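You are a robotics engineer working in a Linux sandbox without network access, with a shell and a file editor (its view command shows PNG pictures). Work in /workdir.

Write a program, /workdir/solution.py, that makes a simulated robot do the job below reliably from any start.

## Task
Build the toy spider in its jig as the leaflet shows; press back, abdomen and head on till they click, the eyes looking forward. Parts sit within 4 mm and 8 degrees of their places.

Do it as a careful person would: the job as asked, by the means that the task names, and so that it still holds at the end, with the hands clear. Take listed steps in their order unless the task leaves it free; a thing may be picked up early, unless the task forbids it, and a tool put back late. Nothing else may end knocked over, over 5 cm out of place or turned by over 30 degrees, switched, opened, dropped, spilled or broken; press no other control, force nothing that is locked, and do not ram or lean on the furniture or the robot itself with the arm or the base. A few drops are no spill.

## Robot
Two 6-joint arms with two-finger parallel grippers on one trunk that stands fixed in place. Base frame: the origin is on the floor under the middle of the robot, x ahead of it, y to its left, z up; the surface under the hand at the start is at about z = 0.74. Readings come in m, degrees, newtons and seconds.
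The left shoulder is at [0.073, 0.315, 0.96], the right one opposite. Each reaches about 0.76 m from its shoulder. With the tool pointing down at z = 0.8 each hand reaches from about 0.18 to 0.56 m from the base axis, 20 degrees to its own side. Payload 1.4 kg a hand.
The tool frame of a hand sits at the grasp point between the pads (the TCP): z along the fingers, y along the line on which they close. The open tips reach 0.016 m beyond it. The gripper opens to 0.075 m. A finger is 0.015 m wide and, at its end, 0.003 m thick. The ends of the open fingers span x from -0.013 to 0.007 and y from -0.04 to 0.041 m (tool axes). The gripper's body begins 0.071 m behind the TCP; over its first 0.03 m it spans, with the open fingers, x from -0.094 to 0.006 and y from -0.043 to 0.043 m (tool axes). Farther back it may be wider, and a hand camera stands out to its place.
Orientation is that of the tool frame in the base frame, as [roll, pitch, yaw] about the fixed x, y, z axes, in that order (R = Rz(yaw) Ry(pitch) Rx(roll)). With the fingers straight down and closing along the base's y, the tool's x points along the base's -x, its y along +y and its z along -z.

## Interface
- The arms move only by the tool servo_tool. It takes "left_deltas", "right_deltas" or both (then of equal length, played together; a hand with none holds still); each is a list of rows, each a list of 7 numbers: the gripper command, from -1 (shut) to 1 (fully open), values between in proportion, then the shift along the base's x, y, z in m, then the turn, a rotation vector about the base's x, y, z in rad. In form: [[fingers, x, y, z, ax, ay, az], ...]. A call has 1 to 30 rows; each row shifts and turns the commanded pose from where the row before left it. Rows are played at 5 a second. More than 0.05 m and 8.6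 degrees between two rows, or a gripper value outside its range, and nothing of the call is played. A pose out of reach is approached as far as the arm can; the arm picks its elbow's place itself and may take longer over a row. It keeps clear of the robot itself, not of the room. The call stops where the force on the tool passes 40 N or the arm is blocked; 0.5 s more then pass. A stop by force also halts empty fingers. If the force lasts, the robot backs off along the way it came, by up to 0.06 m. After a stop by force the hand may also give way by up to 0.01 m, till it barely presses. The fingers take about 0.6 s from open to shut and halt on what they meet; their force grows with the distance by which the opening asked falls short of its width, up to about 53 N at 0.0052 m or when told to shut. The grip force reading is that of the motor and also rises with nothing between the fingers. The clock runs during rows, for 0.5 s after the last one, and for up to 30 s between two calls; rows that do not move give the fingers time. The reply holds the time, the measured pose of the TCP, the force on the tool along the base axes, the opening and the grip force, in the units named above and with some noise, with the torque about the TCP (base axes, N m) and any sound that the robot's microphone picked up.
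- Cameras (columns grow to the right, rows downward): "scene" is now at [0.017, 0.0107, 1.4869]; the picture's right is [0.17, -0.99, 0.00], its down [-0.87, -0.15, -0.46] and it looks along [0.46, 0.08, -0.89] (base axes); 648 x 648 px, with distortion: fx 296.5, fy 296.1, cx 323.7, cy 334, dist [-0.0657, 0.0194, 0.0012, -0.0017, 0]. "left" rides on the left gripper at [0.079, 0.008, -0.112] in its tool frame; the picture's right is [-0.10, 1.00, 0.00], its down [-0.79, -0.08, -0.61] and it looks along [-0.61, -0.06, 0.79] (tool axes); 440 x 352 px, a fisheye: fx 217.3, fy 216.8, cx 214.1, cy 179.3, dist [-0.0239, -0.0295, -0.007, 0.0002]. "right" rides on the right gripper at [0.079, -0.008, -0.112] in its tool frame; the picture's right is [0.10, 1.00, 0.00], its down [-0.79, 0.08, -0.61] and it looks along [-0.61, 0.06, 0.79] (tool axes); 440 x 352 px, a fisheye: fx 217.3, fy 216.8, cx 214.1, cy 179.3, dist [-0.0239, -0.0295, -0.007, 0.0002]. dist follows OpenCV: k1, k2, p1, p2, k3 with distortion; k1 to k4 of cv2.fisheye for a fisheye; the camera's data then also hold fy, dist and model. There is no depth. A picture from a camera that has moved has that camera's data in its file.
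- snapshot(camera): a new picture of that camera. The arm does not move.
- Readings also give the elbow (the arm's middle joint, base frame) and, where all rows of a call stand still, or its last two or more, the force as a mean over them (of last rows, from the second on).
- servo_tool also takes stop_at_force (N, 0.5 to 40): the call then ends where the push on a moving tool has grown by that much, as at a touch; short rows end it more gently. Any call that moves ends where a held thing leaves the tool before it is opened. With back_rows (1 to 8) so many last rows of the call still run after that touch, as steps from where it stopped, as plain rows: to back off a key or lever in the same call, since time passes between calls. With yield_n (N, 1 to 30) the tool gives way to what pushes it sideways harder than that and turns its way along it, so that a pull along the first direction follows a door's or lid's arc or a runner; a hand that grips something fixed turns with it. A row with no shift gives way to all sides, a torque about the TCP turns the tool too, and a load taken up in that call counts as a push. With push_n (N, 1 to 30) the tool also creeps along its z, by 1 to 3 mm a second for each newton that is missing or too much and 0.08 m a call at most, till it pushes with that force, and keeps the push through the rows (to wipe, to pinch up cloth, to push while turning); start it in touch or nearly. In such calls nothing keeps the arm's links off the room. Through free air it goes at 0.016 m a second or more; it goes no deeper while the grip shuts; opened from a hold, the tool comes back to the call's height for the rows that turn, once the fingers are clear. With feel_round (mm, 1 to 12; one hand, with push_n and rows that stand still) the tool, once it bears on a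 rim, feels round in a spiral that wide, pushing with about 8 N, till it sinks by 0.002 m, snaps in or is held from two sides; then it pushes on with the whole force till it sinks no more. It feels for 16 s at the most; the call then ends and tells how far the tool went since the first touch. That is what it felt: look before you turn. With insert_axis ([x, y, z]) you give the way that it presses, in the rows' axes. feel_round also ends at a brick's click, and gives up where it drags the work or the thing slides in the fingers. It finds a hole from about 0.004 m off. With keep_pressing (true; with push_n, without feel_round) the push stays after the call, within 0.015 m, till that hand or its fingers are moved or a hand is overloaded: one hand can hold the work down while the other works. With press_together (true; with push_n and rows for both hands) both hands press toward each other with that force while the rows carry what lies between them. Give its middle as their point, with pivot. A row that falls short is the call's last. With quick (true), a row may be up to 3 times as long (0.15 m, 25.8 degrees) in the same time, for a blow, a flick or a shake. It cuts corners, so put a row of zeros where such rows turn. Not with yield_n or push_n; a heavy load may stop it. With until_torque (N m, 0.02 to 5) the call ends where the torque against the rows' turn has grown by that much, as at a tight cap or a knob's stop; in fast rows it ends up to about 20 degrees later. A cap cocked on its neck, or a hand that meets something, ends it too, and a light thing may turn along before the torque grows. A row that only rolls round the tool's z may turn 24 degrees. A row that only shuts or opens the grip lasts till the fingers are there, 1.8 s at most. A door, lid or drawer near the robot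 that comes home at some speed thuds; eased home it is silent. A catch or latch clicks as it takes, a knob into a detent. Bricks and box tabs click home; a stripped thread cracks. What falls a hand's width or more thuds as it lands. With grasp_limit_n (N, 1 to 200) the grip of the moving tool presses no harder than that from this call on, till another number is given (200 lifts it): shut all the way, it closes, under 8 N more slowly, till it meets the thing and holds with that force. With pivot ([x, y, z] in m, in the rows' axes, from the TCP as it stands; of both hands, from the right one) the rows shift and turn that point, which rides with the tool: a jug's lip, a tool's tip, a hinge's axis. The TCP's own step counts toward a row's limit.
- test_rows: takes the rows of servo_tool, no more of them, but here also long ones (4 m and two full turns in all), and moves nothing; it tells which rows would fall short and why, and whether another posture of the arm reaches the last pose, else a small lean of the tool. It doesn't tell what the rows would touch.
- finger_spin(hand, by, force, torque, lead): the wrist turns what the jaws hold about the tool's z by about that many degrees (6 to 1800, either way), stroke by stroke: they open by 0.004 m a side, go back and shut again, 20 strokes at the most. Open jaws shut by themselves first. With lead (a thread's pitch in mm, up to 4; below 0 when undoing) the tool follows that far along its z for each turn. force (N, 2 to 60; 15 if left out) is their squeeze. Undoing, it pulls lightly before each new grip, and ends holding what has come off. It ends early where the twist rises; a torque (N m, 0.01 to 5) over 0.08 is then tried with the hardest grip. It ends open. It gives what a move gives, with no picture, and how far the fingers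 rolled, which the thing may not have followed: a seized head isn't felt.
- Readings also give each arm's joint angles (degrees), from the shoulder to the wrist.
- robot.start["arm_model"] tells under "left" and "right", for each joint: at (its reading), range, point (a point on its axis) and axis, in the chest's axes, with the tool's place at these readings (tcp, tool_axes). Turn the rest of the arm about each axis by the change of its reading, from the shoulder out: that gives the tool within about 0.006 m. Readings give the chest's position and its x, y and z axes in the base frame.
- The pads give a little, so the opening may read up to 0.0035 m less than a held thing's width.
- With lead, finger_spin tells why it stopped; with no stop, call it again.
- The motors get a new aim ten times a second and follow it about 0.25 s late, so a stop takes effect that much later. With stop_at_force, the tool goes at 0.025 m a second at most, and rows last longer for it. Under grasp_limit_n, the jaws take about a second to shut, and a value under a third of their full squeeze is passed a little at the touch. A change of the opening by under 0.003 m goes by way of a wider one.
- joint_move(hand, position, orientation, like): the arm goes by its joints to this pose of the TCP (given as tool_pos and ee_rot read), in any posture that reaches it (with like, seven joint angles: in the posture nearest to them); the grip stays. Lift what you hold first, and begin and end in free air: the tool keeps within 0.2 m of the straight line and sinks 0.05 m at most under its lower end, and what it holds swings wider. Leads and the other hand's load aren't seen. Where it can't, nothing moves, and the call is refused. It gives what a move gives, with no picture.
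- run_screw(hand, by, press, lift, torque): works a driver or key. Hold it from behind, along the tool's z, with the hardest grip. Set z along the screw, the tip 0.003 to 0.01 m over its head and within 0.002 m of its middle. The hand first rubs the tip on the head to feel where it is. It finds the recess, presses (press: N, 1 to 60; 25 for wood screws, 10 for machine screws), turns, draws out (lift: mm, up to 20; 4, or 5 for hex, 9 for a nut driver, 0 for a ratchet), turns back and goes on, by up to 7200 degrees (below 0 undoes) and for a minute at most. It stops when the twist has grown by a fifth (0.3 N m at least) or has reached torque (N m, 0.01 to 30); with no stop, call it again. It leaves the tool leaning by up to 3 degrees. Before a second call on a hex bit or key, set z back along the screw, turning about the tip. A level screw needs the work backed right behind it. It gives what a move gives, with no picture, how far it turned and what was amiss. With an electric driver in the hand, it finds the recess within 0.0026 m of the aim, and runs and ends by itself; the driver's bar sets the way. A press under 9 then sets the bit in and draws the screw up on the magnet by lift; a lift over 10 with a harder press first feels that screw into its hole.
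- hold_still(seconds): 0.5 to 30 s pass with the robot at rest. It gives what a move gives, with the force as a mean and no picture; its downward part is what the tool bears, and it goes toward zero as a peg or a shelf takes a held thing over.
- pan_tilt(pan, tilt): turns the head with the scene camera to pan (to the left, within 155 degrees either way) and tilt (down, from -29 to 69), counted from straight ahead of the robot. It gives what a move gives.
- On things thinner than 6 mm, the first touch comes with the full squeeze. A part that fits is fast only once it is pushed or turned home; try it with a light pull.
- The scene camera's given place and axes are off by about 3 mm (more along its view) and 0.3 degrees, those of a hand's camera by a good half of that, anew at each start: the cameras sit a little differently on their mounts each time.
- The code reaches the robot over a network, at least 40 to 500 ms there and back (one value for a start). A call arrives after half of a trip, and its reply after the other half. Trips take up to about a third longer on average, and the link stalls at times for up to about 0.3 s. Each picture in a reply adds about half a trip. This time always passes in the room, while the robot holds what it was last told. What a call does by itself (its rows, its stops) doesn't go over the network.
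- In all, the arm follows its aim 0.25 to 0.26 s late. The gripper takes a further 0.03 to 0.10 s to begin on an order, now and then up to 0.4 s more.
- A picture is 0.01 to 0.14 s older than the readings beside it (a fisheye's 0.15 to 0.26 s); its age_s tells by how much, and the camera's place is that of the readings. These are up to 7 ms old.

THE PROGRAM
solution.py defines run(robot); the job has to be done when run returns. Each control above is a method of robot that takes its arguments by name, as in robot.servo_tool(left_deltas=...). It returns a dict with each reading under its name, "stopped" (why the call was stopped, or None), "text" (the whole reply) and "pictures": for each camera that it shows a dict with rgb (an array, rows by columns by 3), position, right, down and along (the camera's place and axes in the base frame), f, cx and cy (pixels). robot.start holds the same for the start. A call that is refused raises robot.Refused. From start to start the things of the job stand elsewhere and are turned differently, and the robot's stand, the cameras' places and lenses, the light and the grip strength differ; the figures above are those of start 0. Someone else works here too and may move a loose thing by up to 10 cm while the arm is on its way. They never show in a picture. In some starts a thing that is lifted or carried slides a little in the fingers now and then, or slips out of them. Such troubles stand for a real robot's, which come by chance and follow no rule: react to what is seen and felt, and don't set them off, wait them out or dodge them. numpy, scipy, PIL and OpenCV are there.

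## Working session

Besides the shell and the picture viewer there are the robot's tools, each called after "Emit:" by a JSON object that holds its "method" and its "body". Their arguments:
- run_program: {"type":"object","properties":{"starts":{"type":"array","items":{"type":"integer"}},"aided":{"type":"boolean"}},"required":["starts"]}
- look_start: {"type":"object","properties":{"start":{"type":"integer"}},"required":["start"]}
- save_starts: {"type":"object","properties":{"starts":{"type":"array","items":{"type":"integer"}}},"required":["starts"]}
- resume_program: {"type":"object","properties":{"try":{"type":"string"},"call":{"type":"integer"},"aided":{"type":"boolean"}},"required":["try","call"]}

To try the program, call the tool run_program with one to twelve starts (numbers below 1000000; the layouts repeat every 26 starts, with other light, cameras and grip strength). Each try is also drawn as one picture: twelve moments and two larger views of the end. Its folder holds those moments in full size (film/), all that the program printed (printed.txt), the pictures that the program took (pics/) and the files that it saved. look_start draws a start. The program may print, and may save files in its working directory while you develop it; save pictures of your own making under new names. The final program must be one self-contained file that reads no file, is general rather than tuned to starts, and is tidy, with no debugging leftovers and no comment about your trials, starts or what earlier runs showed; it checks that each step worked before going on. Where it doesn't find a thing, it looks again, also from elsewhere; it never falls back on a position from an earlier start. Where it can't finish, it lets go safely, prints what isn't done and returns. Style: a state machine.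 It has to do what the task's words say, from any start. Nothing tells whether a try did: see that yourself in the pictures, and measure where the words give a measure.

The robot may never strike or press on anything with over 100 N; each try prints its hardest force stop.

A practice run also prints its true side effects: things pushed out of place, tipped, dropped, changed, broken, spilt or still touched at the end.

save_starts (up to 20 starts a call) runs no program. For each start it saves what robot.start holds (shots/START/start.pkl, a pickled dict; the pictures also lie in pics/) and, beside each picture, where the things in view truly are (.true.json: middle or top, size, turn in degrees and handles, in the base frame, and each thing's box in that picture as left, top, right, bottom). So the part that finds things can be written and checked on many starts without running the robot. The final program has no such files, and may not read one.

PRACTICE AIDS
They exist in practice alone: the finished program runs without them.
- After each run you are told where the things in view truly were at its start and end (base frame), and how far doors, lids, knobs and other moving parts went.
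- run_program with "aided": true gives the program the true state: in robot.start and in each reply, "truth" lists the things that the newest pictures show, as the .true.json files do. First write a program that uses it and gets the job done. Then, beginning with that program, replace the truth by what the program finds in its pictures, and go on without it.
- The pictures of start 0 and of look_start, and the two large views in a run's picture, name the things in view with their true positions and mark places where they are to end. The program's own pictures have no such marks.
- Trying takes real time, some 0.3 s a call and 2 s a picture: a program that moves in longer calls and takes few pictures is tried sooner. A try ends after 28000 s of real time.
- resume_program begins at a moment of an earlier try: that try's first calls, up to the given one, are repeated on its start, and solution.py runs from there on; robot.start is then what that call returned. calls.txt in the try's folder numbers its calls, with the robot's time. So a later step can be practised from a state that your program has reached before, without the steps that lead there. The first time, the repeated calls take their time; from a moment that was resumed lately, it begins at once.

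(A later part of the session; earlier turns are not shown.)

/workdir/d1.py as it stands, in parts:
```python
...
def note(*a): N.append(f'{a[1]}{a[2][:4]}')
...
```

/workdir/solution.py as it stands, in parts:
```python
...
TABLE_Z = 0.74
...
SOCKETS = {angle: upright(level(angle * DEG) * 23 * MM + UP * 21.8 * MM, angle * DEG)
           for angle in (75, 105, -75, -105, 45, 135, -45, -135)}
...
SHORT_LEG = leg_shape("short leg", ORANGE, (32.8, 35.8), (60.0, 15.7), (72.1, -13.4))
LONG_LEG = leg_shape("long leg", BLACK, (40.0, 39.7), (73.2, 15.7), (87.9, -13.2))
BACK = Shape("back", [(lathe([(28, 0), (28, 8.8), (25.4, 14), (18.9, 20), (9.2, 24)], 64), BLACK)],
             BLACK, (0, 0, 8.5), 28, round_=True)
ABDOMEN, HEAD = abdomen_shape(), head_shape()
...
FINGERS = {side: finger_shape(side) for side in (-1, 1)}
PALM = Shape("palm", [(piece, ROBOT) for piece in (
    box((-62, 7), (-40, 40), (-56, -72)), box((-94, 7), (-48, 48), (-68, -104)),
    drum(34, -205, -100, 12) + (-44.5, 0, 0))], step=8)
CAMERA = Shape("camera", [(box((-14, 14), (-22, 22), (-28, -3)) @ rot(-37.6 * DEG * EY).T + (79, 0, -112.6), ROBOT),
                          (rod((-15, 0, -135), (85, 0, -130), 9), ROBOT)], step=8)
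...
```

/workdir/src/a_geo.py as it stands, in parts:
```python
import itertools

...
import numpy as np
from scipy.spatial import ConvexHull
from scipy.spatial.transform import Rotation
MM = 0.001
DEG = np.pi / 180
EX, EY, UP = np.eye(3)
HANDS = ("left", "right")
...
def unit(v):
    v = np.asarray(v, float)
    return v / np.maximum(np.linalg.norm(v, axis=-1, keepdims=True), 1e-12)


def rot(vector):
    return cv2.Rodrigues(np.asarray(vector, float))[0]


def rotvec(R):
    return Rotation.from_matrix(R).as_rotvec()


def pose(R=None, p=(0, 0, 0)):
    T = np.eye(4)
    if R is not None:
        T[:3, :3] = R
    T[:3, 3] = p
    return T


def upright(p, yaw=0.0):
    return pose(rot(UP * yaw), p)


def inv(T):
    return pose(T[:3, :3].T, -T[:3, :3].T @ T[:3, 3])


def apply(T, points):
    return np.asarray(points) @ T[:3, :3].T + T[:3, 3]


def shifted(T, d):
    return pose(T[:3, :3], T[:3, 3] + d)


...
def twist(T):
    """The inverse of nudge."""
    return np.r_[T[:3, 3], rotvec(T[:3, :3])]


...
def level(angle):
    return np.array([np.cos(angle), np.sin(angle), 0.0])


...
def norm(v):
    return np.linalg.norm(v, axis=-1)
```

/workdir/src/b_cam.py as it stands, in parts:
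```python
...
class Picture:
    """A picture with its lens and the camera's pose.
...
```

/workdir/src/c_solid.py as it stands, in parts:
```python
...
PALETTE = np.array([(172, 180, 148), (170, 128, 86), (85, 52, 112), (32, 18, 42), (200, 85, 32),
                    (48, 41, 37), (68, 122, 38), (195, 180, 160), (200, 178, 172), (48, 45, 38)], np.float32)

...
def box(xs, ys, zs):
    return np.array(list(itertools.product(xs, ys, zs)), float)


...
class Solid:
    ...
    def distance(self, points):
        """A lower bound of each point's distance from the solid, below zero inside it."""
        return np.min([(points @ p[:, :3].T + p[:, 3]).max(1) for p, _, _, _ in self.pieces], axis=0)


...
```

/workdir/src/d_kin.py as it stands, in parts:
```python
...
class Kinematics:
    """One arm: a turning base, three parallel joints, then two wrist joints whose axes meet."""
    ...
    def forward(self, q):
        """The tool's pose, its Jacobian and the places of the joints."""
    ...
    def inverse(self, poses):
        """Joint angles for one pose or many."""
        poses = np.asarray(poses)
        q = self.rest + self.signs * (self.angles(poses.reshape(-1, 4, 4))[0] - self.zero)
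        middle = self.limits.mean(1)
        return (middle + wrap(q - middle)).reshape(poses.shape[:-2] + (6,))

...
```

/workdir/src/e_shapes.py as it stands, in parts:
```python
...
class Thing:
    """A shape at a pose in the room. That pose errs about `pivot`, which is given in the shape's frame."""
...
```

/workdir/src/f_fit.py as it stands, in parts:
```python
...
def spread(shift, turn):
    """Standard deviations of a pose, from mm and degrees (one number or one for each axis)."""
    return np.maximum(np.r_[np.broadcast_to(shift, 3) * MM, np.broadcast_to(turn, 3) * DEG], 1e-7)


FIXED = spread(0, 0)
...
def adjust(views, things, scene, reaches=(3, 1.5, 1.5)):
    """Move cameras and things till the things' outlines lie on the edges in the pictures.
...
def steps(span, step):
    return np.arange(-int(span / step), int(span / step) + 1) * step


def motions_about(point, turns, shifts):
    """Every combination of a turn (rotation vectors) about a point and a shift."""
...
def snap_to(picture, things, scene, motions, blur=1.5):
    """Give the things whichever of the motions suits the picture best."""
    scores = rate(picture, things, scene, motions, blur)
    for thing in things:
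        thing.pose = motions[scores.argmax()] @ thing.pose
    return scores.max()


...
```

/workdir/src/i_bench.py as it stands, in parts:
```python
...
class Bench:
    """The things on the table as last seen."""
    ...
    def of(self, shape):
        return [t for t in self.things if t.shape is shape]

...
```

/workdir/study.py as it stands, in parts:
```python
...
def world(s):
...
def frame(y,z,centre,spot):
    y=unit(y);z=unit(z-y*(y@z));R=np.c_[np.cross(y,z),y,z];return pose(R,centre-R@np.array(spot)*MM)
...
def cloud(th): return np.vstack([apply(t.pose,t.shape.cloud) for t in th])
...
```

View /workdir/v/a.png

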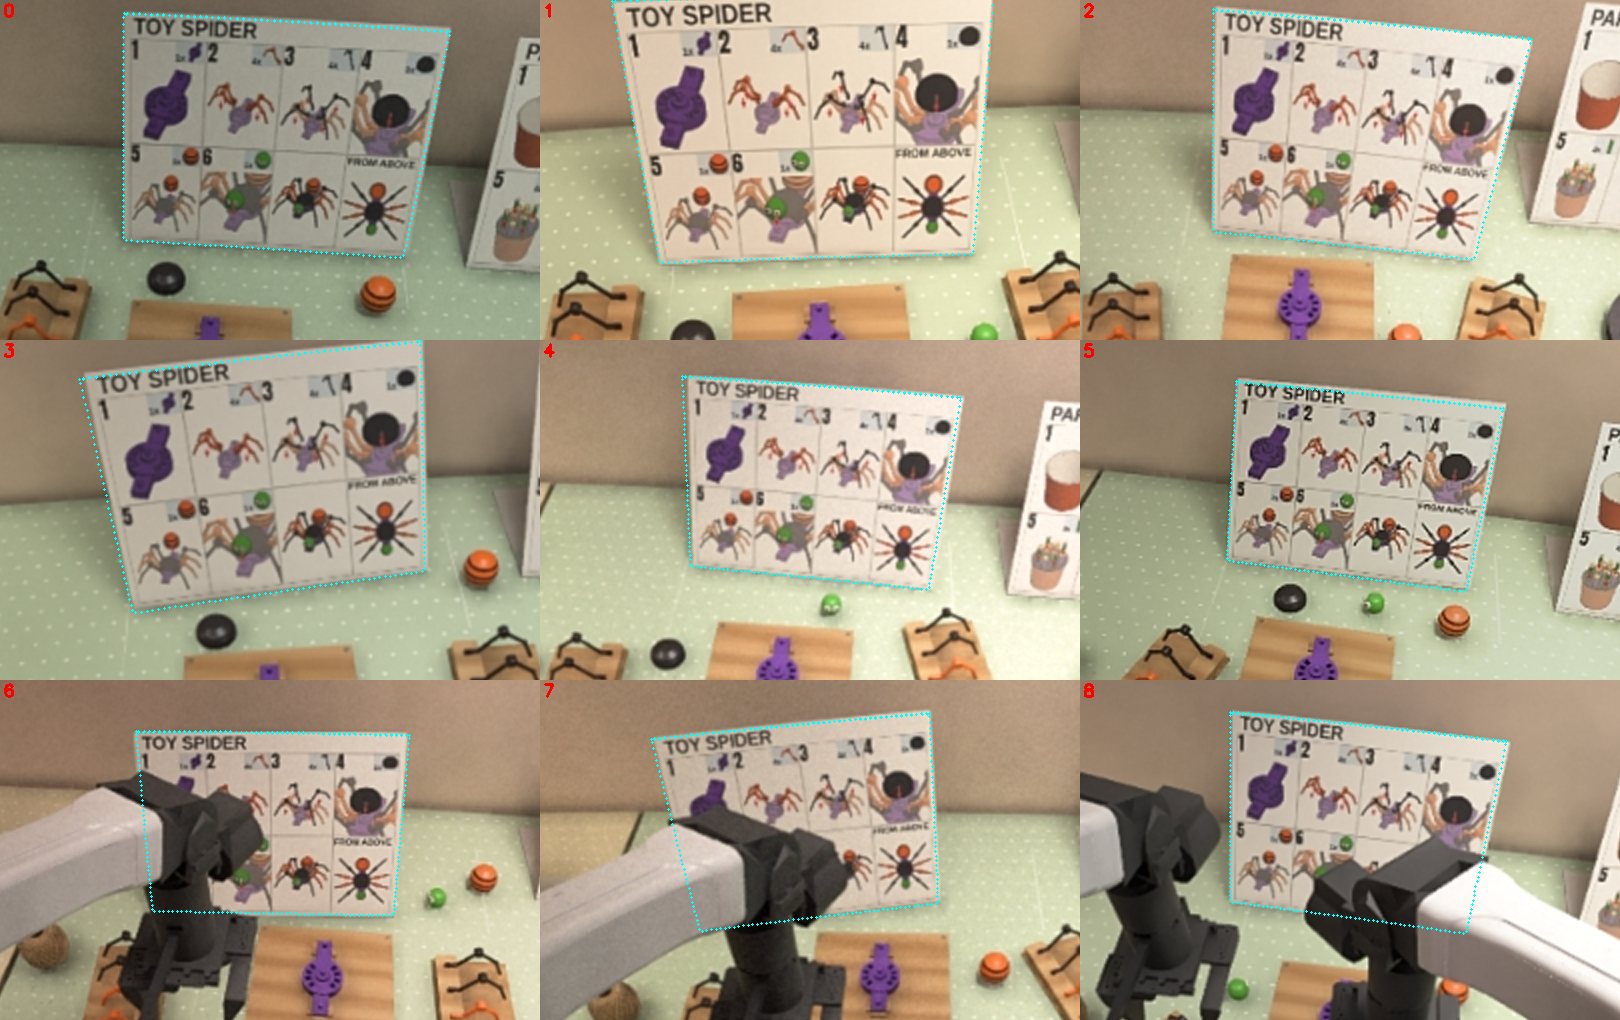

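```bash
cd /workdir && sed -i 's/(200, 178, 172)/(240, 231, 210)/' src/c_solid.py && for d in runs/009_start11 runs/009_start15; do awk '/===== back/{f=1} f' $d/notes.txt | grep "=====\|down\|TEXT\|seen\|HOVER" | cut -c1-120; done
```

```text
c377 p30 ===== back left 30.00
c392 p36 HOVER error [-5.4 -1.4  3.7 -0.6  0.5  0. ] TRUE d[-5.1  1.9  1.3] z0.798 yaw 75.0 tilt 1
c394 p37 HOVER error [ 1.9 -0.   0.4  0.2 -0.7 -0.7] TRUE d[-6.   2.3  1.6] z0.795 yaw 75.0 tilt 0
c395 p37 down 10 [ 0.3  0.2  8.7  0.1  0.  -0.4] F [ 1.5 -1.6  0.8]
c396 p37 down 8 [ 1.1 -0.1  6.8 -0.  -0.2 -0.4] F [ 2.  -1.7  1.2]
c397 p37 down 6 [ 1.8 -0.5  6.  -0.1 -0.3 -0.3] F [-1.4  0.4  1.6]
c398 p37 down 4 [ 1.6 -0.3  3.3 -0.1 -0.1 -0.4] F [-3.8  1.5  1.4]
c399 p37 down 2 [ 1.4  0.   1.8 -0.1 -0.1 -0.4] F [-0.4 -0.3  1.9]
c400 p37 down 0 [ 1.5 -0.6  0.1 -0.2 -0.2 -0.4] F [ 1.4 -0.6  2. ]
c401 p37 down -2 [ 1.7 -1.  -0.6 -0.3 -0.3 -0.4] F [ 0.1 -0.5  3.7]
c402 p37 TEXT None heard: snap
c402 p37 down -4 [ 1.6 -1.1 -1.6 -0.2 -0.2 -0.5] F [-4.4  2.4  4.8]
c403 p37 down -6 [ 1.7 -1.2 -2.1 -0.1 -0.3 -0.4] F [-2.4  1.5  7. ]
c404 p37 down -8 [ 2.4 -0.9 -3.  -0.2 -0.4 -0.3] F [-7.3  3.8  9.7]
c405 p37 down -10 [ 2.3 -0.8 -3.6 -0.2 -0.4 -0.3] F [-8.6  4.1 12.8]
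c406 p37 down -12 [ 2.3 -0.9 -3.9 -0.2 -0.4 -0.3] F [-8.3  4.3 14.3]
c407 p37 down -14 [ 2.6 -0.4 -4.1 -0.2 -0.4 -0.3] F [-2.6  0.3 16.7]
c408 p38 seen [ 1.8 -0.3 -0.4  0.5  0.1  0.5] F [-2.6  0.3 16.7]
c413 p39 ===== abdomen right 40.00
c429 p46 HOVER error [-1.7  4.  -1.6 -0.  -0.1  0.1] TRUE d[-0.9  1.1 -0.3] z0.791 yaw 40.0 tilt 1
c431 p47 HOVER error [-1.8 -1.2 -1.3  0.1  0.4  0.2] TRUE d[-0.3  0.5 -0.6] z0.791 yaw 40.0 tilt 1
c432 p47 down 10 [-2.1  0.1  8.  -0.   0.2  0.2] F [-2.4 -1.4  1.2]
c433 p47 down 8 [-1.5 -0.1  7.1  0.   0.3  0.3] F [-6.8 -3.8  2.9]
c434 p47 down 6 [-1.5 -0.2  6.7 -0.1  0.4  0.2] F [-5.5 -2.7  5.1]
c435 p47 down 4 [-1.4 -0.5  5.9  0.   0.4  0.2] F [-9.5 -5.4  7.5]
c436 p47 down 2 [-1.5 -0.   5.2  0.   0.3  0.3] F [-0.1  0.3  9.8]
c437 p47 TEXT None heard: snap
c437 p47 down 0 [-1.9 -0.3 -0.3 -0.1  0.5  0.2] F [-3.  -1.5  5.1]
c438 p47 down -2 [-1.9  0.1 -1.  -0.   0.4  0.2] F [-6.9 -4.2  6.7]
c439 p47 down -4 [-1.5 -0.8 -1.6 -0.1  0.5  0.2] F [-1.5 -0.8 10.4]
c440 p47 down -6 [-1.7 -0.4 -2.  -0.1  0.5  0.2] F [-7.3 -4.  10.5]
c441 p47 down -8 [-1.9  0.  -2.7 -0.1  0.5  0.2] F [-9.8 -5.5 13.2]
c442 p47 down -10 [-1.7 -0.3 -3.3  0.   0.6  0.3] F [-6.1 -3.5 15.8]
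c443 p47 down -12 [-1.8  0.1 -3.8  0.1  0.5  0.3] F [-8.2 -5.4 18.1]
c444 p47 down -14 [-1.8  0.1 -4.1  0.1  0.5  0.3] F [-9.2 -5.3 18.9]
c445 p48 seen [-0.1 -1.1  0.5  0.2 -0.3  1.4] F [-9.2 -5.3 18.9]
c450 p49 ===== head left 20.00
c466 p56 HOVER error [ 1.3 -1.   3.4 -0.7  2.3  2.3] TRUE d[ 2.  -2.4 -3.8] z0.785 yaw -84.0 tilt 3
c468 p57 HOVER error [ 0.3 -0.1  1.5 -0.2 -0.2 -0.1] TRUE d[ 1.  -2.7 -3.9] z0.783 yaw -86.0 tilt 5
c469 p57 down 10 [ 0.   0.2 12.  -0.2 -0.1 -0.1] F [ 3.4 -2.4  6.7]
c470 p57 down 8 [-0.4  0.5 11.3 -0.1  0.  -0.1] F [-1.6  0.9  6.8]
c471 p57 down 6 [-0.7  0.5 11.1  0.1  0.  -0.1] F [ 0.1 -0.3  9.2]
c472 p57 down 4 [-1.1  1.1 10.5  0.2  0.2 -0.1] F [ 2.2 -1.4 12.9]
c473 p57 down 2 [-1.9  1.4  9.8  0.3  0.2 -0.1] F [ 1.4 -0.6 14.8]
c474 p57 down 0 [-2.5  2.2  9.4  0.4  0.4 -0.1] F [-0.   0.2 16.3]
c475 p57 down -2 [-3.   2.8  9.   0.6  0.5 -0.2] F [ 0.4  0.1 17.6]
c476 p57 down -4 [-3.3  2.8  8.1  0.7  0.6 -0.2] F [-3.9  2.5 20.3]
c477 p57 down -6 [-3.2  3.2  7.8  0.7  0.6 -0.2] F [-4.8  3.1 21.9]
c478 p57 down -8 [-3.4  3.8  7.1  0.8  0.5 -0.2] F [-5.5  3.9 24.4]
c479 p57 down -10 [-3.6  3.8  6.7  0.9  0.6 -0.3] F [-3.   1.8 26.4]
c480 p57 down -12 [-3.4  4.   6.4  1.   0.5 -0.3] F [-5.1  3.3 27.1]
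c481 p57 down -14 [-2.9  4.2  4.6  1.   0.4 -0.4] F [-5.3  3.7 28.6]
c482 p58 seen [-4.7  4.9 11.6  0.5 -0.7 -0.6] F [-5.3  3.7 28.6]
c375 p29 ===== back left 40.00
c391 p36 HOVER error [-12.3  -0.7  -3.4  -0.4  -1.   -0. ] TRUE d[-1.3  3.2  1.4] z0.791 yaw 167.0 tilt 1
c393 p37 HOVER error [-1.  -0.2 -0.7  0.1  0.7 -0.2] TRUE d[-1.   3.4  0.7] z0.793 yaw 167.0 tilt 0
c394 p37 down 10 [ 0.1 -0.   9.3  0.1  0.1 -0.1] F [ 2.6 -1.2  0.1]
c395 p37 down 8 [-0.1  0.2  8.1  0.   0.  -0.2] F [-4.1  1.8  1.7]
c396 p37 down 6 [ 1.1 -0.4  7.1 -0.1 -0.2 -0.2] F [-4.8  1.9  2.1]
c397 p37 down 4 [ 1.2 -0.7  5.6 -0.3 -0.4 -0.3] F [-0.7  0.6  2.4]
c398 p37 down 2 [ 0.8 -0.6  3.  -0.3 -0.3 -0.3] F [-0.2 -0.1  1.8]
c399 p37 down 0 [ 1.  -0.5  1.5 -0.3 -0.3 -0.3] F [-0.  -0.3  2.2]
c400 p37 down -2 [ 1.2 -1.2  0.2 -0.3 -0.3 -0.4] F [-2.8  1.5  3.3]
c401 p37 TEXT None heard: snap
c401 p37 down -4 [ 1.4 -0.8 -0.8 -0.3 -0.3 -0.3] F [-2.9  1.1  5. ]
c402 p37 down -6 [ 1.4 -0.9 -1.3 -0.5 -0.4 -0.3] F [-4.2  2.   7. ]
c403 p37 down -8 [ 1.9 -1.8 -1.9 -0.7 -0.4 -0.2] F [-5.8  2.9  9.6]
c404 p37 down -10 [ 1.9 -3.3 -2.6 -0.9 -0.4 -0.3] F [-6.2  3.9 13.7]
c405 p37 down -12 [ 1.9 -3.2 -2.9 -1.  -0.5 -0.4] F [-5.   3.5 14.9]
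c406 p37 down -14 [ 1.9 -3.8 -3.  -1.1 -0.5 -0.6] F [-6.5  4.5 17. ]
c407 p38 seen [ 1.9  0.2 -0.2 -0.5  0.7 -0.1] F [-6.5  4.5 17. ]
c412 p39 ===== abdomen right 45.00
c429 p46 HOVER error [-15.9  -3.1   1.9   0.5  -0.3   0. ] TRUE d[0.6 0.3 0.2] z0.795 yaw -92.0 tilt 1
c431 p47 HOVER error [-1.8  0.4 -1.7 -0.6  0.1  0.5] TRUE d[ 1.   0.9 -0.3] z0.791 yaw -92.0 tilt 1
c432 p47 down 10 [-1.5 -0.1  8.3 -0.4  0.1  0.4] F [-4.4 -1.9  1.4]
c433 p47 down 8 [-1.4 -0.6  7.  -0.4  0.1  0.3] F [-3.8 -1.9  2. ]
c434 p47 down 6 [-1.2 -0.1  4.7 -0.4  0.1  0.4] F [0.5 0.5 1.6]
c435 p47 down 4 [-1.2 -0.2  2.6 -0.4  0.2  0.4] F [-5.5 -2.8  1.5]
c436 p47 down 2 [-1.  -0.2  1.1 -0.4  0.2  0.4] F [-1.8 -0.8  2.4]
c437 p47 TEXT None heard: snap
c437 p47 down 0 [-1.1 -0.4 -0.2 -0.1  0.1  0.3] F [-3.8 -2.   4. ]
c438 p47 down -2 [-0.8 -0.1 -0.9 -0.1 -0.   0.3] F [-1.7 -1.2  6.1]
c439 p47 down -4 [-0.5  0.7 -1.3  0.1 -0.1  0.5] F [-9.1 -5.1  8.5]
c440 p47 down -6 [-0.6  1.6 -2.1  0.2 -0.   0.7] F [-6.5 -4.3 10.7]
c441 p47 down -8 [-0.5  1.9 -2.5  0.3 -0.1  0.6] F [-6.6 -4.8 12.3]
c442 p47 down -10 [-0.1  2.  -2.9  0.4 -0.2  0.7] F [-8.3 -6.5 14.4]
c443 p47 down -12 [ 0.1  2.4 -3.7  0.6 -0.3  0.8] F [-11.5  -8.9  17.5]
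c444 p47 down -14 [ 0.4  2.4 -4.2  0.9 -0.4  0.8] F [-11.1  -9.6  20.5]
    p = a.look(); bench.sight_held(a, p); bench.sight_jig(a, p); state(a, G, "seen"); note(truth_of(LOG[-1][1], part))
```

```bash
cd /workdir && cat > src/g_arm.py <<'E'
# ---------------------------------------------------------------- one arm

WIDE = 0.075                        # the jaws' full opening
SAFE_Z = TABLE_Z + 0.085            # whatever stays above this height passes over the kit
SLACK = np.array([1.0, 0, 0, 0, 1.2, 1.2]) * DEG    # takes up the play of the joints that a descent doesn't turn


class Trouble(Exception):
    """A step did not work."""


def hand_parts(opening):
    """The shapes of the hand with their poses in the tool's frame."""
    fingers = [(shape, pose(p=EY * side * opening / 2)) for side, shape in FINGERS.items()]
    return fingers + [(PALM, np.eye(4)), (CAMERA, np.eye(4))]


HAND_CORNERS = np.vstack([apply(T, shape.solid.corners) for shape, T in hand_parts(WIDE)])


def difference(A, B):
    """The shift and the turn, along the room's axes, that lead from pose B to pose A."""
    return np.r_[A[:3, 3] - B[:3, 3], rotvec(A[:3, :3] @ B[:3, :3].T)]


def intrusion(leaflet, points, margin):
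    """How far some points must draw back to keep a margin from the leaflet."""
    x, y, z = apply(inv(leaflet.pose), points).T
    depth, half, height = LEAFLET_SIZE * MM
    return np.max((x - z * depth / height + margin)[(np.abs(y) < half + margin) & (z < height + margin)], initial=0)


class Arm:
    """Moves by true poses. It learns from sightings how its readings err, and from these how it trails."""

    def __init__(self, robot, name):
        self.robot, self.name, self.kin = robot, name, Kinematics(robot.start, name)
        self.error = np.zeros(9)                # of the joint readings, then of the base's place
        self.doubt = np.diag(np.r_[np.full(6, 2.5 * DEG), np.full(3, 6 * MM)] ** 2)
        self.trails = []                        # joint angles, and how far the tool came to rest from its command there
        self.sighted_at, self.leaflet, self.parked = None, None, False
        self.held, self.in_hand, self.held_width, self.opening = None, np.eye(4), 0.0, WIDE
        self.take(robot.start)
        self.command = self.read
        self.mount = inv(self.read) @ Picture(robot.start["pictures"][name]).pose

    def take(self, reply):
        self.reply = reply
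        turn = Rotation.from_euler("xyz", reply[self.name + "_ee_rot"], degrees=True)
        self.read = pose(turn.as_matrix(), reply[self.name + "_tool_pos"])
        self.joints, self.width = self.kin.inverse(self.read), reply[self.name + "_width"]
        self.push = reply.get(self.name + "_mean force", reply[self.name + "_force"])[2]
        self.update()

    def update(self):
        self.pose = shifted(self.kin.forward(self.joints + self.error[:6])[0], self.error[6:])
        if self.held:
            self.held.pose = self.pose @ self.in_hand

    def correct(self, T):
        """Learn that the tool truly stands at T."""
        travel = 0.0 if self.sighted_at is None else norm(self.joints - self.sighted_at)
        self.doubt[:6, :6] += np.eye(6) * (0.15 * DEG + 0.008 * travel) ** 2
        J = np.c_[self.kin.forward(self.joints + self.error[:6])[1], np.eye(6)[:, :3]]
        gain = self.doubt @ J.T @ np.linalg.inv(J @ self.doubt @ J.T + np.diag(spread(0.1, 0.05) ** 2))
        for _ in range(4):
            self.error += gain @ difference(T, self.pose)
            self.update()
        self.doubt -= gain @ J @ self.doubt
        self.sighted_at = self.joints

    def joints_for(self, poses):
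        return self.kin.inverse(pose(p=-self.error[6:]) @ poses) - self.error[:6]

    def margin(self, poses):
        """How far inside its reach the arm is at some tool poses and on the way down to them."""
        return np.min([self.kin.margin(pose(p=UP * z - self.error[6:]) @ poses, self.error[:6]) for z in (0, 0.07)], 0)

    def trail(self, q):
        """How far the tool will rest from its command, judging by the nearest postures so far."""
        if not self.trails:
            return np.zeros(6)
        postures, trails = map(np.array, zip(*self.trails))
        return np.average(trails, 0, (norm(postures - q) ** 2 + (6 * DEG) ** 2) ** -2)

    def play(self, rows):
        """Play rows of shift and turn, and tell whether they all went through."""
        for first in range(0, len(rows), 30):
            grip = np.clip(2 * self.opening / WIDE - 1, -1, 1)
            deltas = [[float(v) for v in (grip, *row)] for row in rows[first:first + 30]]
            self.take(self.robot.servo_tool(**{self.name + "_deltas": deltas}))
            halted = bool(self.reply["stopped"]) or "out of reach" in self.reply["text"]
            if halted:
                self.command = self.read
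            if self.held and self.width < self.held_width / 2:
                name, self.held = self.held.shape.name, None
                raise Trouble(f"the {name} slipped out of the fingers")
            if halted:
                return False
        return True

    def through(self, path, step, rest):
        """Command a path of joint readings, in straight rows of at most `step` (for all or for each), then rest."""
        rows = []
        for q, most in zip(path, np.broadcast_to(step, len(path))):
            T, trail = self.kin.forward(q)[0], self.trail(q)
            goal = pose(rot(trail[3:]) @ T[:3, :3], T[:3, 3] + trail[:3])
            change = difference(goal, self.command)
            count = int(max(norm(change[:3]) / most, norm(change[3:]) / (7 * DEG))) + 1
            rows += [change / count] * count
            self.command = goal
        self.parked = False
        return self.play(rows + [np.zeros(6)] * rest)

    def move(self, *poses, step=4 * MM, rest=1):
        return self.through(self.joints_for(np.array(poses)), step, rest)

    def grip(self, opening):
        self.opening = opening
        self.play([np.zeros(6)] * 2)

    def above(self, T):
        """A tool pose raised, and drawn back from the leaflet, till hand and load pass over the kit."""
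        load = [apply(self.in_hand, self.held.shape.cloud)] if self.held else []
        points = apply(T, np.vstack([HAND_CORNERS] + load))
        shift = UP * max(0.0, SAFE_Z - points[:, 2].min())
        if self.leaflet:
            shift -= EX * intrusion(self.leaflet, points + shift, 0.025)
        return shifted(T, shift)

    def travel(self, T):
        """Rise, then swing over the kit till the tool stands above T."""
        first, last = self.kin.inverse([self.above(self.pose), self.above(T)])
        count = int(np.abs((last - first) / (3, 5, 6, 6, 6, 6)).max() / DEG) + 2
        path = [self.above(self.kin.forward(q)[0]) for q in np.linspace(first, last, count)]
        if not self.move(*path, step=0.04) and norm(self.pose[:3, 3] - path[-1][:3, 3]) > 0.03:
            raise Trouble(f"the {self.name} arm was held up on its way")

    def settle(self, T, back=UP):
        """Come to rest at T, always from the same side, so that friction and play repeat."""
        start, goal = self.joints_for(np.array([shifted(T, back * 0.01), T]))
        if self.through([start, start + SLACK, start + SLACK, start, goal], np.array([12, 6, 6, 4, 4]) * MM, 1):
            self.trails.append((goal, difference(self.command, self.read)))
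        note("settle", difference(T, self.pose) / spread(1, 1), self.push)  # dbg

    def park(self):
        if not self.parked:
            aside = (0.2, 0.16 * np.sign(self.kin.base[1]), 0.04)
            self.travel(pose(np.diag([-1.0, 1, -1]), self.kin.base + aside))
            self.parked = True

    def hover_over(self, point, height):
        """Go where the hand's camera looks down at a point."""
        out = unit((point - self.kin.base) * (1, 1, 0))
        across = np.cross(UP, out)
        poses = np.array([self.above(pose(rot(-across * lean * DEG) @ np.c_[-out, across, -UP],
                                          point + UP * height - out * (0.04 + short)))
                          for short in np.arange(0, 0.4, 0.02) for lean in range(0, 41, 10)])
        T = poses[np.minimum(self.margin(poses), 12).argmax()]
        self.travel(shifted(T, UP * 0.01))
        self.settle(T)

    def look(self):
        picture = Picture(self.robot.snapshot(camera=self.name)["pictures"][self.name])
        picture.pose, picture.pivot = self.pose @ self.mount, inv(self.mount)
        picture.hidden_by = [(shape.solid, picture.pivot @ T) for shape, T in hand_parts(self.width)[:3]]
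        return picture

    def find_mount(self):
        """Learn where the camera sits on the hand from the outline of the fingers."""
        for opening, doubt in ((WIDE, 2.0), (0.02, 0.5)):
            self.grip(opening)
            picture = self.look()
            picture.pose, picture.pivot, picture.hidden_by = self.mount, np.eye(4), []
            parts = [Thing(*part) for part in hand_parts(self.width)[:3]]
            adjust({picture: spread(doubt, doubt / 10)}, {part: FIXED for part in parts[:2]}, parts, (5, 3, 1.5))
            note("mount", twist(inv(self.mount) @ picture.pose) / spread(1, 1))  # dbg
            self.mount = picture.pose


E
cat > src/h_plan.py <<'E'
# ---------------------------------------------------------------- grasps and ways

class Grasp:
    """The jaws close along `closing` and point along `pointing`, with `spot` (mm, tool) at the part's `point`."""

    def __init__(self, closing, pointing, point, spot, width, cost):
        R = np.c_[np.cross(closing, pointing), closing, pointing]
        self.pose, self.point, self.width, self.cost = pose(R, point - R @ spot * MM), point, width, cost
        self.before = min(WIDE, width + (0.012 if width < 0.02 else 0.02))      # the openings
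        self.after = width + 0.008


def leg_grasps(shape):
    """Best across the rim of the knee, which shows the leg from its side; else by the knee's faces or the shin."""
    knee, shin = shape.heart, unit(shape.ankle - shape.heart)
    fork = unit(shin + unit(HIP * MM - knee))
    rim = np.cross(fork, EY)
    for flip, lean in itertools.product((1, -1), steps(60, 5)):
        c, s, cost = np.cos(lean * DEG), np.sin(lean * DEG), abs(lean) / 3
        depth = 7.8 * c - np.hypot(2.8 * s, 4.2 * c)        # any deeper, the tips would meet thigh and shin
        yield Grasp(flip * rim, rot(rim * lean * DEG) @ fork, knee, (-1.5, 0, 16 - depth), 0.014, cost)
        yield Grasp(flip * EY, rot(EY * lean * DEG) @ -UP, knee, (-3, 0, 6), 0.012, cost + 25)
        for slant in (-15, 0, 15):
            R = rot(shin * lean * DEG) @ rot(EY * slant * DEG)
            yield Grasp(flip * R @ EY, R @ np.cross(EY, shin), (knee + shape.ankle) / 2 + 1.5 * MM * shin,
                        (-3.5, 0, 10), 0.006, cost + abs(slant) / 3 + 30)


def round_grasps(shape):
    """Across the widest part, from any side; the head best with its eyes toward the hand's camera."""
    spot = (-1.5, 0, 10) if shape is BACK else (-3.5, 0, 6)
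    for yaw, lean in itertools.product(np.arange(0, 360, 10), steps(55, 5)):
        closing = level(yaw * DEG)
        cost = abs(lean) / 3 + (shape is HEAD) * 20 * (1 + closing[1])
        yield Grasp(closing, rot(closing * lean * DEG) @ -UP, shape.heart, spot, 2 * shape.radius, cost)


GRASPS = {shape: list((leg_grasps if shape.is_leg else round_grasps)(shape))
          for shape in (SHORT_LEG, LONG_LEG, BACK, ABDOMEN, HEAD)}

Move = collections.namedtuple("Move", "cost arm part grasp goal")


def way_out(T):
    """The steepest direction in which open jaws can leave what lies between them."""
    return unit(UP - T[:3, 1] * T[2, 1])


def turned(T, step=10):
    """A pose turned to all sides."""
    return [pose(rot(UP * yaw * DEG) @ T[:3, :3], T[:3, 3]) for yaw in range(0, 360, step)]


class Planner:
    """Finds the arm and the grasp that take one part somewhere."""

    def __init__(self, arms, bench, part):
        self.arms, self.bench, self.part, self.known = arms, bench, part, {}
        self.cloud = np.vstack([apply(t.pose, t.shape.cloud) for t in bench.things if t is not part])

    def clear(self, T, opening):
        """Whether the hand keeps off the table and all other things."""
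        points = apply(inv(T), self.cloud[norm(self.cloud - T[:3, 3]) < 0.2])
        for (shape, P), room in zip(hand_parts(opening), (0.5 * MM, 0.5 * MM, 5 * MM, 5 * MM)):
            corners = apply(P, shape.solid.corners)
            near = points[((points > corners.min(0) - room) & (points < corners.max(0) + room)).all(1)]
            if min(apply(T, corners)[:, 2].min() - TABLE_Z, shape.solid.distance(apply(inv(P), near)).min(initial=1)) < room:
                return False
        return intrusion(self.bench.leaflet, apply(T, HAND_CORNERS), 8 * MM) == 0

    def accessible(self, T, opening):
        """Whether the hand is clear at a pose and on its way out of it."""
        key = (*T[:3].round(3).flat, opening)
        if key not in self.known:
            out = way_out(T) * 0.012
            self.known[key] = all(self.clear(shifted(T, d), opening) for d in (0 * UP, out, 2 * out, 2 * out + 0.025 * UP))
        return self.known[key]

    def move(self, start, goals):
        """The best move of the part from one pose to any of some others, or None."""
        grasps, goals, options = GRASPS[self.part.shape], np.array(goals), []
        poses = np.array([g.pose for g in grasps])
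        for arm in self.arms:
            first = arm.margin(start @ poses)
            usable = np.flatnonzero(first > 4)
            ends = goals[:, None] @ poses[usable]
            last = arm.margin(ends).reshape(ends.shape[:2])
            roll = np.abs(arm.kin.inverse(ends)[..., 5]) + np.abs(arm.kin.inverse(start @ poses[usable])[:, 5])
            costs = 2 * roll - 0.7 * (np.minimum(first[usable], 14) + np.minimum(last, 14))
            options += [Move(costs[i, j] + grasps[usable[j]].cost, arm, self.part, grasps[usable[j]], goals[i])
                        for i, j in np.argwhere(last > 4)]
        for move in sorted(options, key=lambda m: m.cost):
            grasp = move.grasp
            if self.accessible(start @ grasp.pose, grasp.before) and self.accessible(move.goal @ grasp.pose, grasp.after):
                return move
        return None

    def free_spots(self):
        """Places with room round them on the table before the jig, the handiest first."""
        x, y, _ = self.bench.belly.heart
        spots = box(np.arange(0.29, x, 0.02), y + steps(0.24, 0.02), (TABLE_Z,))
        room = cKDTree(self.cloud[:, :2]).query(spots[:, :2])[0]
        stretch = np.min([np.abs(norm((spots - arm.kin.base)[:, :2]) - 0.37) for arm in self.arms], 0)
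        chosen = []
        for i in np.argsort(stretch + 0.2 * np.abs(spots[:, 1]) - 2 * np.minimum(room, 0.09)):
            if room[i] > 0.05 and all(norm(spots[i] - other) > 0.07 for other in chosen):
                chosen.append(spots[i])
        return chosen[:6]

    def detour(self, goals):
        """A move to a place on the table from which one of the goals can be reached, or None."""
        for spot in self.free_spots():
            stops = [T for T in turned(upright(spot), 30) if self.move(T, goals)]
            move = stops and self.move(self.part.pose, stops)
            if move:
                return move
        return None


E
sed -i 's/^import itertools/import collections\nimport itertools/; s/from scipy.spatial import ConvexHull/from scipy.spatial import ConvexHull, cKDTree/' src/a_geo.py
cat > plan_test.py <<'E'
from study import *
import types
def fake(s):
    W,K=world(s);st=pickle.load(open(f'shots/{s}/start.pkl','rb'))
    arms=[Arm(types.SimpleNamespace(start=st),h) for h in HANDS]
    b=Bench();b.belly,b.jig=W['jig'];p=Picture(st['pictures']['scene'])
    t=b.leaflet=Thing(LEAFLET,shifted(b.jig.pose,EX*.2))
    snap_to(p,[t],[],motions_about(t.heart,np.outer(steps(10,2)*DEG,UP),box(steps(.09,.006),steps(.2,.008),(0,))),2.0)
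    b.things=W['jig']+list(W['racks'].values())+list(W['round'].values())+W['legs'][1]+W['legs'][-1]
    return arms,b
def desc(m,start=None):
    if not m: return '-----'
    g=m.grasp;T=m.goal@g.pose;k={14:'r',12:'F',6:'S'}.get(round(g.width*1000),'')
    return f"{m.arm.name[0].upper()}{k}{np.arccos(-T[2,2])/DEG:.0f}/{min(m.arm.margin(T)[0],m.arm.margin(m.part.pose@g.pose)[0]):.0f}"
if __name__=='__main__':
  order=eval(sys.argv[1])
  for s in range(26):
    arms,b=fake(s);out=[];t0=time.time()
    for a in order:
        sh=SHORT_LEG if abs(a) in(75,105) else LONG_LEG
        ms=[Planner(arms,b,t).move(t.pose,[b.belly.pose@SOCKETS[a]]) for t in b.of(sh) if not t.base]
        m=min(filter(None,ms),key=lambda m:m.cost,default=None);out.append(desc(m))
        if m: m.part.pose=m.goal;m.part.base=b.belly
    for sh,P in((BACK,upright((0,0,.029))),(ABDOMEN,upright((.06,0,.018))),(HEAD,upright((-.053,0,.018),np.pi))):
        t=b.of(sh)[0];G=b.belly.pose@P;G=turned(G) if sh.round else [G];pl=Planner(arms,b,t);m=pl.move(t.pose,G);r='|'
        if not m:
            m=pl.detour(G);r+=desc(m)+'>'
            if m: t.pose=m.goal;m=pl.move(t.pose,G)
        out.append(r+desc(m));t.pose=G[0]
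    print(f'{s:2d}',*[f'{o:8s}' for o in out],round(time.time()-t0))
E
python3 plan_test.py "(75,105,-75,-105,-135,-45,135,45)"
```

```text
 0 Lr23/23  Lr23/21  Rr56/16  Lr51/15  RS37/14  Rr56/18  Lr22/16  Lr31/19  |L15/14  |L30/17  |L5/19   0
 1 Lr32/14  Lr41/19  Rr32/12  Rr41/17  RS37/16  Rr36/17  LS41/21  Lr41/21  |L50/8>R30/14 |R45/15  |L20/13  1
 2 Lr32/19  Rr27/16  Rr23/22  Rr23/17  Rr22/7   Rr22/17  Rr51/17  Lr31/17  |R15/14  |R30/21  |R5/17   0
 3 Lr32/19  Rr27/15  Rr23/21  Rr23/16  Rr22/6   Rr27/13  Rr51/16  Lr31/17  |R15/12  |R30/20  |L50/11>L20/16 1
 4 Lr15/17  Lr15/17  Lr19/4   Lr27/4   Lr60/7   Lr9/8    Lr14/13  LF35/15  |L40/16  |L20/14  |L50/6>L0/22 1
 5 Lr15/13  Lr15/14  Rr41/20  Rr56/16  RS37/12  Rr41/22  Lr18/13  Lr27/14  |R35/12  |L35/17  |L0/20   0
 6 Lr23/14  Lr27/16  Rr27/17  Rr32/15  LS38/17  Rr31/16  Lr36/5   -----    |R45/5   |R35/17  |L20/15  0
 7 Lr15/13  Lr15/14  Rr41/20  Rr56/16  LF0/13   Lr10/11  -----    -----    |----->----- |L50/17  |L30/22  6
 8 Lr32/15  Lr37/12  Rr37/21  Rr41/14  RF20/15  Rr36/15  LS43/18  Lr41/12  |L30/17  |L45/17  |R45/13>L20/15 0
 9 Lr27/22  Lr27/13  Rr27/20  Rr32/18  RF10/9   Rr27/16  LS38/19  Lr27/18  |L20/14  |L35/22  |R0/10   1
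10 Lr37/16  Lr41/16  Rr51/22  Rr61/16  RS49/20  Rr51/15  Lr60/5   Lr41/15  |L35/17  |----->----- |R0/10>L25/18 5
11 Lr32/13  Lr41/19  Rr37/21  Rr41/15  RS37/23  Rr36/15  LS37/28  Lr36/17  |L30/15  |L45/15  |L20/15  0
12 Lr15/14  Lr15/14  Rr41/18  Rr56/13  LF0/18   Lr10/5   -----    -----    |L25/21  |L25/22  |L0/11   0
13 Lr15/22  Lr19/15  Lr15/17  Lr23/17  Lr31/13  Rr46/17  Lr27/15  Lr36/16  |L5/14   |L20/19  |L0/24   0
14 Lr15/12  Lr15/12  Rr41/18  Lr41/12  LF0/17   Lr9/6    -----    -----    |L20/22  |L25/20  |L0/18   0
15 Lr27/22  Lr27/13  Rr27/20  Rr32/18  RF10/16  Rr27/16  Rr56/15  Lr27/18  |L40/14  |R45/9   |R15/20  0
16 Lr19/14  Lr19/12  Lr23/16  Lr19/12  Lr31/12  Rr31/15  Lr22/9   Lr22/19  |L15/16  |R40/17  |L10/11  1
17 Lr27/15  Lr32/17  Rr41/19  Rr51/15  RS37/18  Rr41/16  Lr46/12  Lr31/18  |L25/14  |L40/20  |R50/15>L15/17 0
18 Lr32/13  Lr41/18  Rr32/12  Rr41/17  RS38/16  Rr36/17  LS39/15  Lr36/17  |L30/15  |----->----- |L30/19  4
19 Lr27/22  Lr27/13  Rr27/18  Rr32/16  RS37/21  Rr31/12  Lr46/4   Lr27/18  |L20/14  |L35/22  |R15/18  0
20 Lr15/14  Lr15/14  Rr41/20  Rr56/15  LF0/18   Lr10/5   -----    -----    |L10/16  |L25/22  |R50/8   0
21 Lr37/12  Lr51/18  Rr27/16  Rr32/17  Rr46/12  Rr31/19  LS41/17  Lr41/19  |R25/17  |R40/17  |----->----- 1
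22 Lr32/19  Lr37/12  Rr23/22  Rr23/17  Rr22/7   Rr22/17  LF15/16  Lr31/17  |L45/4   |R30/21  |R5/16   0
23 Lr27/14  Lr32/16  Lr37/17  Lr41/12  Lr56/16  Rr41/14  Lr46/12  Lr31/16  |----->----- |R45/12>L40/19 |----->----- 7
24 Lr32/14  Rr37/14  Rr32/12  Rr41/16  RS39/15  Rr36/17  Rr60/16  Lr36/19  |L45/15  |L45/17  |R20/13  0
25 Lr23/12  Lr27/14  Rr27/20  Rr32/18  RF10/17  Rr27/17  LF10/20  Lr27/19  |L20/15  |R50/8>L30/12 |R50/12>L10/15 1
```

```bash
cd /workdir && python3 - <<'E'
from plan_test import *
for s,sh,P in((7,BACK,None),(10,ABDOMEN,None),(10,ABDOMEN,upright((.06,0,.018))),(18,ABDOMEN,None),(21,HEAD,None),(23,BACK,None),(23,HEAD,None),(1,BACK,None)):
    arms,b=fake(s);t=b.of(sh)[0];pl=Planner(arms,b,t);S=t.pose if P is None else b.belly.pose@P
    G=GRASPS[sh];GP=np.array([g.pose for g in G])
    a=min(arms,key=lambda a:norm(a.kin.base-S[:3,3]));m=a.margin(S@GP);m0=a.kin.margin(S@GP)
    lean=np.arccos(-GP[:,2,2].clip(-1,1))/DEG
    print(s,sh.name,a.name,norm((a.kin.base-S[:3,3])[:2]).round(3),a.kin.base,[(L,round(m[i],1),round(m0[i],1),pl.accessible(S@GP[i],G[i].before)) for L in(40,45,50,55) for i in [np.argmax(np.where(abs(lean-L)<1,m,-99))]])
print(a.kin.links,a.kin.shoulder,a.kin.wrist)
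E
```

```text
7 back left 0.705 [0.06  0.3   0.919] [(40, np.float64(-18.5), np.float64(-18.5), False), (45, np.float64(-13.1), np.float64(-11.1), True), (50, np.float64(-3.6), np.float64(-2.5), True), (55, np.float64(5.1), np.float64(5.2), False)]
10 abdomen right 0.587 [ 0.06  -0.3    0.919] [(40, np.float64(33.6), np.float64(37.8), True), (45, np.float64(43.6), np.float64(47.1), True), (50, np.float64(53.2), np.float64(55.6), False), (55, np.float64(62.1), np.float64(63.3), False)]
10 abdomen left 0.651 [0.06  0.3   0.919] [(40, np.float64(0.4), np.float64(5.3), True), (45, np.float64(10.5), np.float64(14.8), True), (50, np.float64(20.2), np.float64(23.6), True), (55, np.float64(29.2), np.float64(31.6), True)]
18 abdomen right 0.701 [ 0.06  -0.3    0.919] [(40, np.float64(-18.1), np.float64(-18.1), True), (45, np.float64(-12.2), np.float64(-9.5), True), (50, np.float64(-2.8), np.float64(-0.9), False), (55, np.float64(5.9), np.float64(6.8), False)]
21 head right 0.692 [ 0.06  -0.3    0.919] [(40, np.float64(-17.3), np.float64(-14.3), True), (45, np.float64(-7.4), np.float64(-5.1), True), (50, np.float64(1.9), np.float64(3.4), False), (55, np.float64(10.5), np.float64(11.0), False)]
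23 back left 0.672 [0.06  0.3   0.919] [(40, np.float64(-6.7), np.float64(-3.9), True), (45, np.float64(3.3), np.float64(5.4), False), (50, np.float64(12.8), np.float64(14.0), False), (55, np.float64(21.6), np.float64(21.7), False)]
23 head right 0.712 [ 0.06  -0.3    0.919] [(40, np.float64(-25.3), np.float64(-25.0), False), (45, np.float64(-17.3), np.float64(-15.1), True), (50, np.float64(-8.1), np.float64(-6.6), True), (55, np.float64(0.5), np.float64(1.0), False)]
1 back left 0.681 [0.06  0.3   0.919] [(40, np.float64(-11.5), np.float64(-8.7), True), (45, np.float64(-1.5), np.float64(0.6), True), (50, np.float64(8.0), np.float64(9.1), True), (55, np.float64(16.7), np.float64(16.8), False)]
(np.float64(0.2639553939589035), np.float64(0.25222055824218614), np.float64(0.07392966353339916)) (0.020052431274037573+0.04090000000000005j) [-0.044  0.    -0.166]
```

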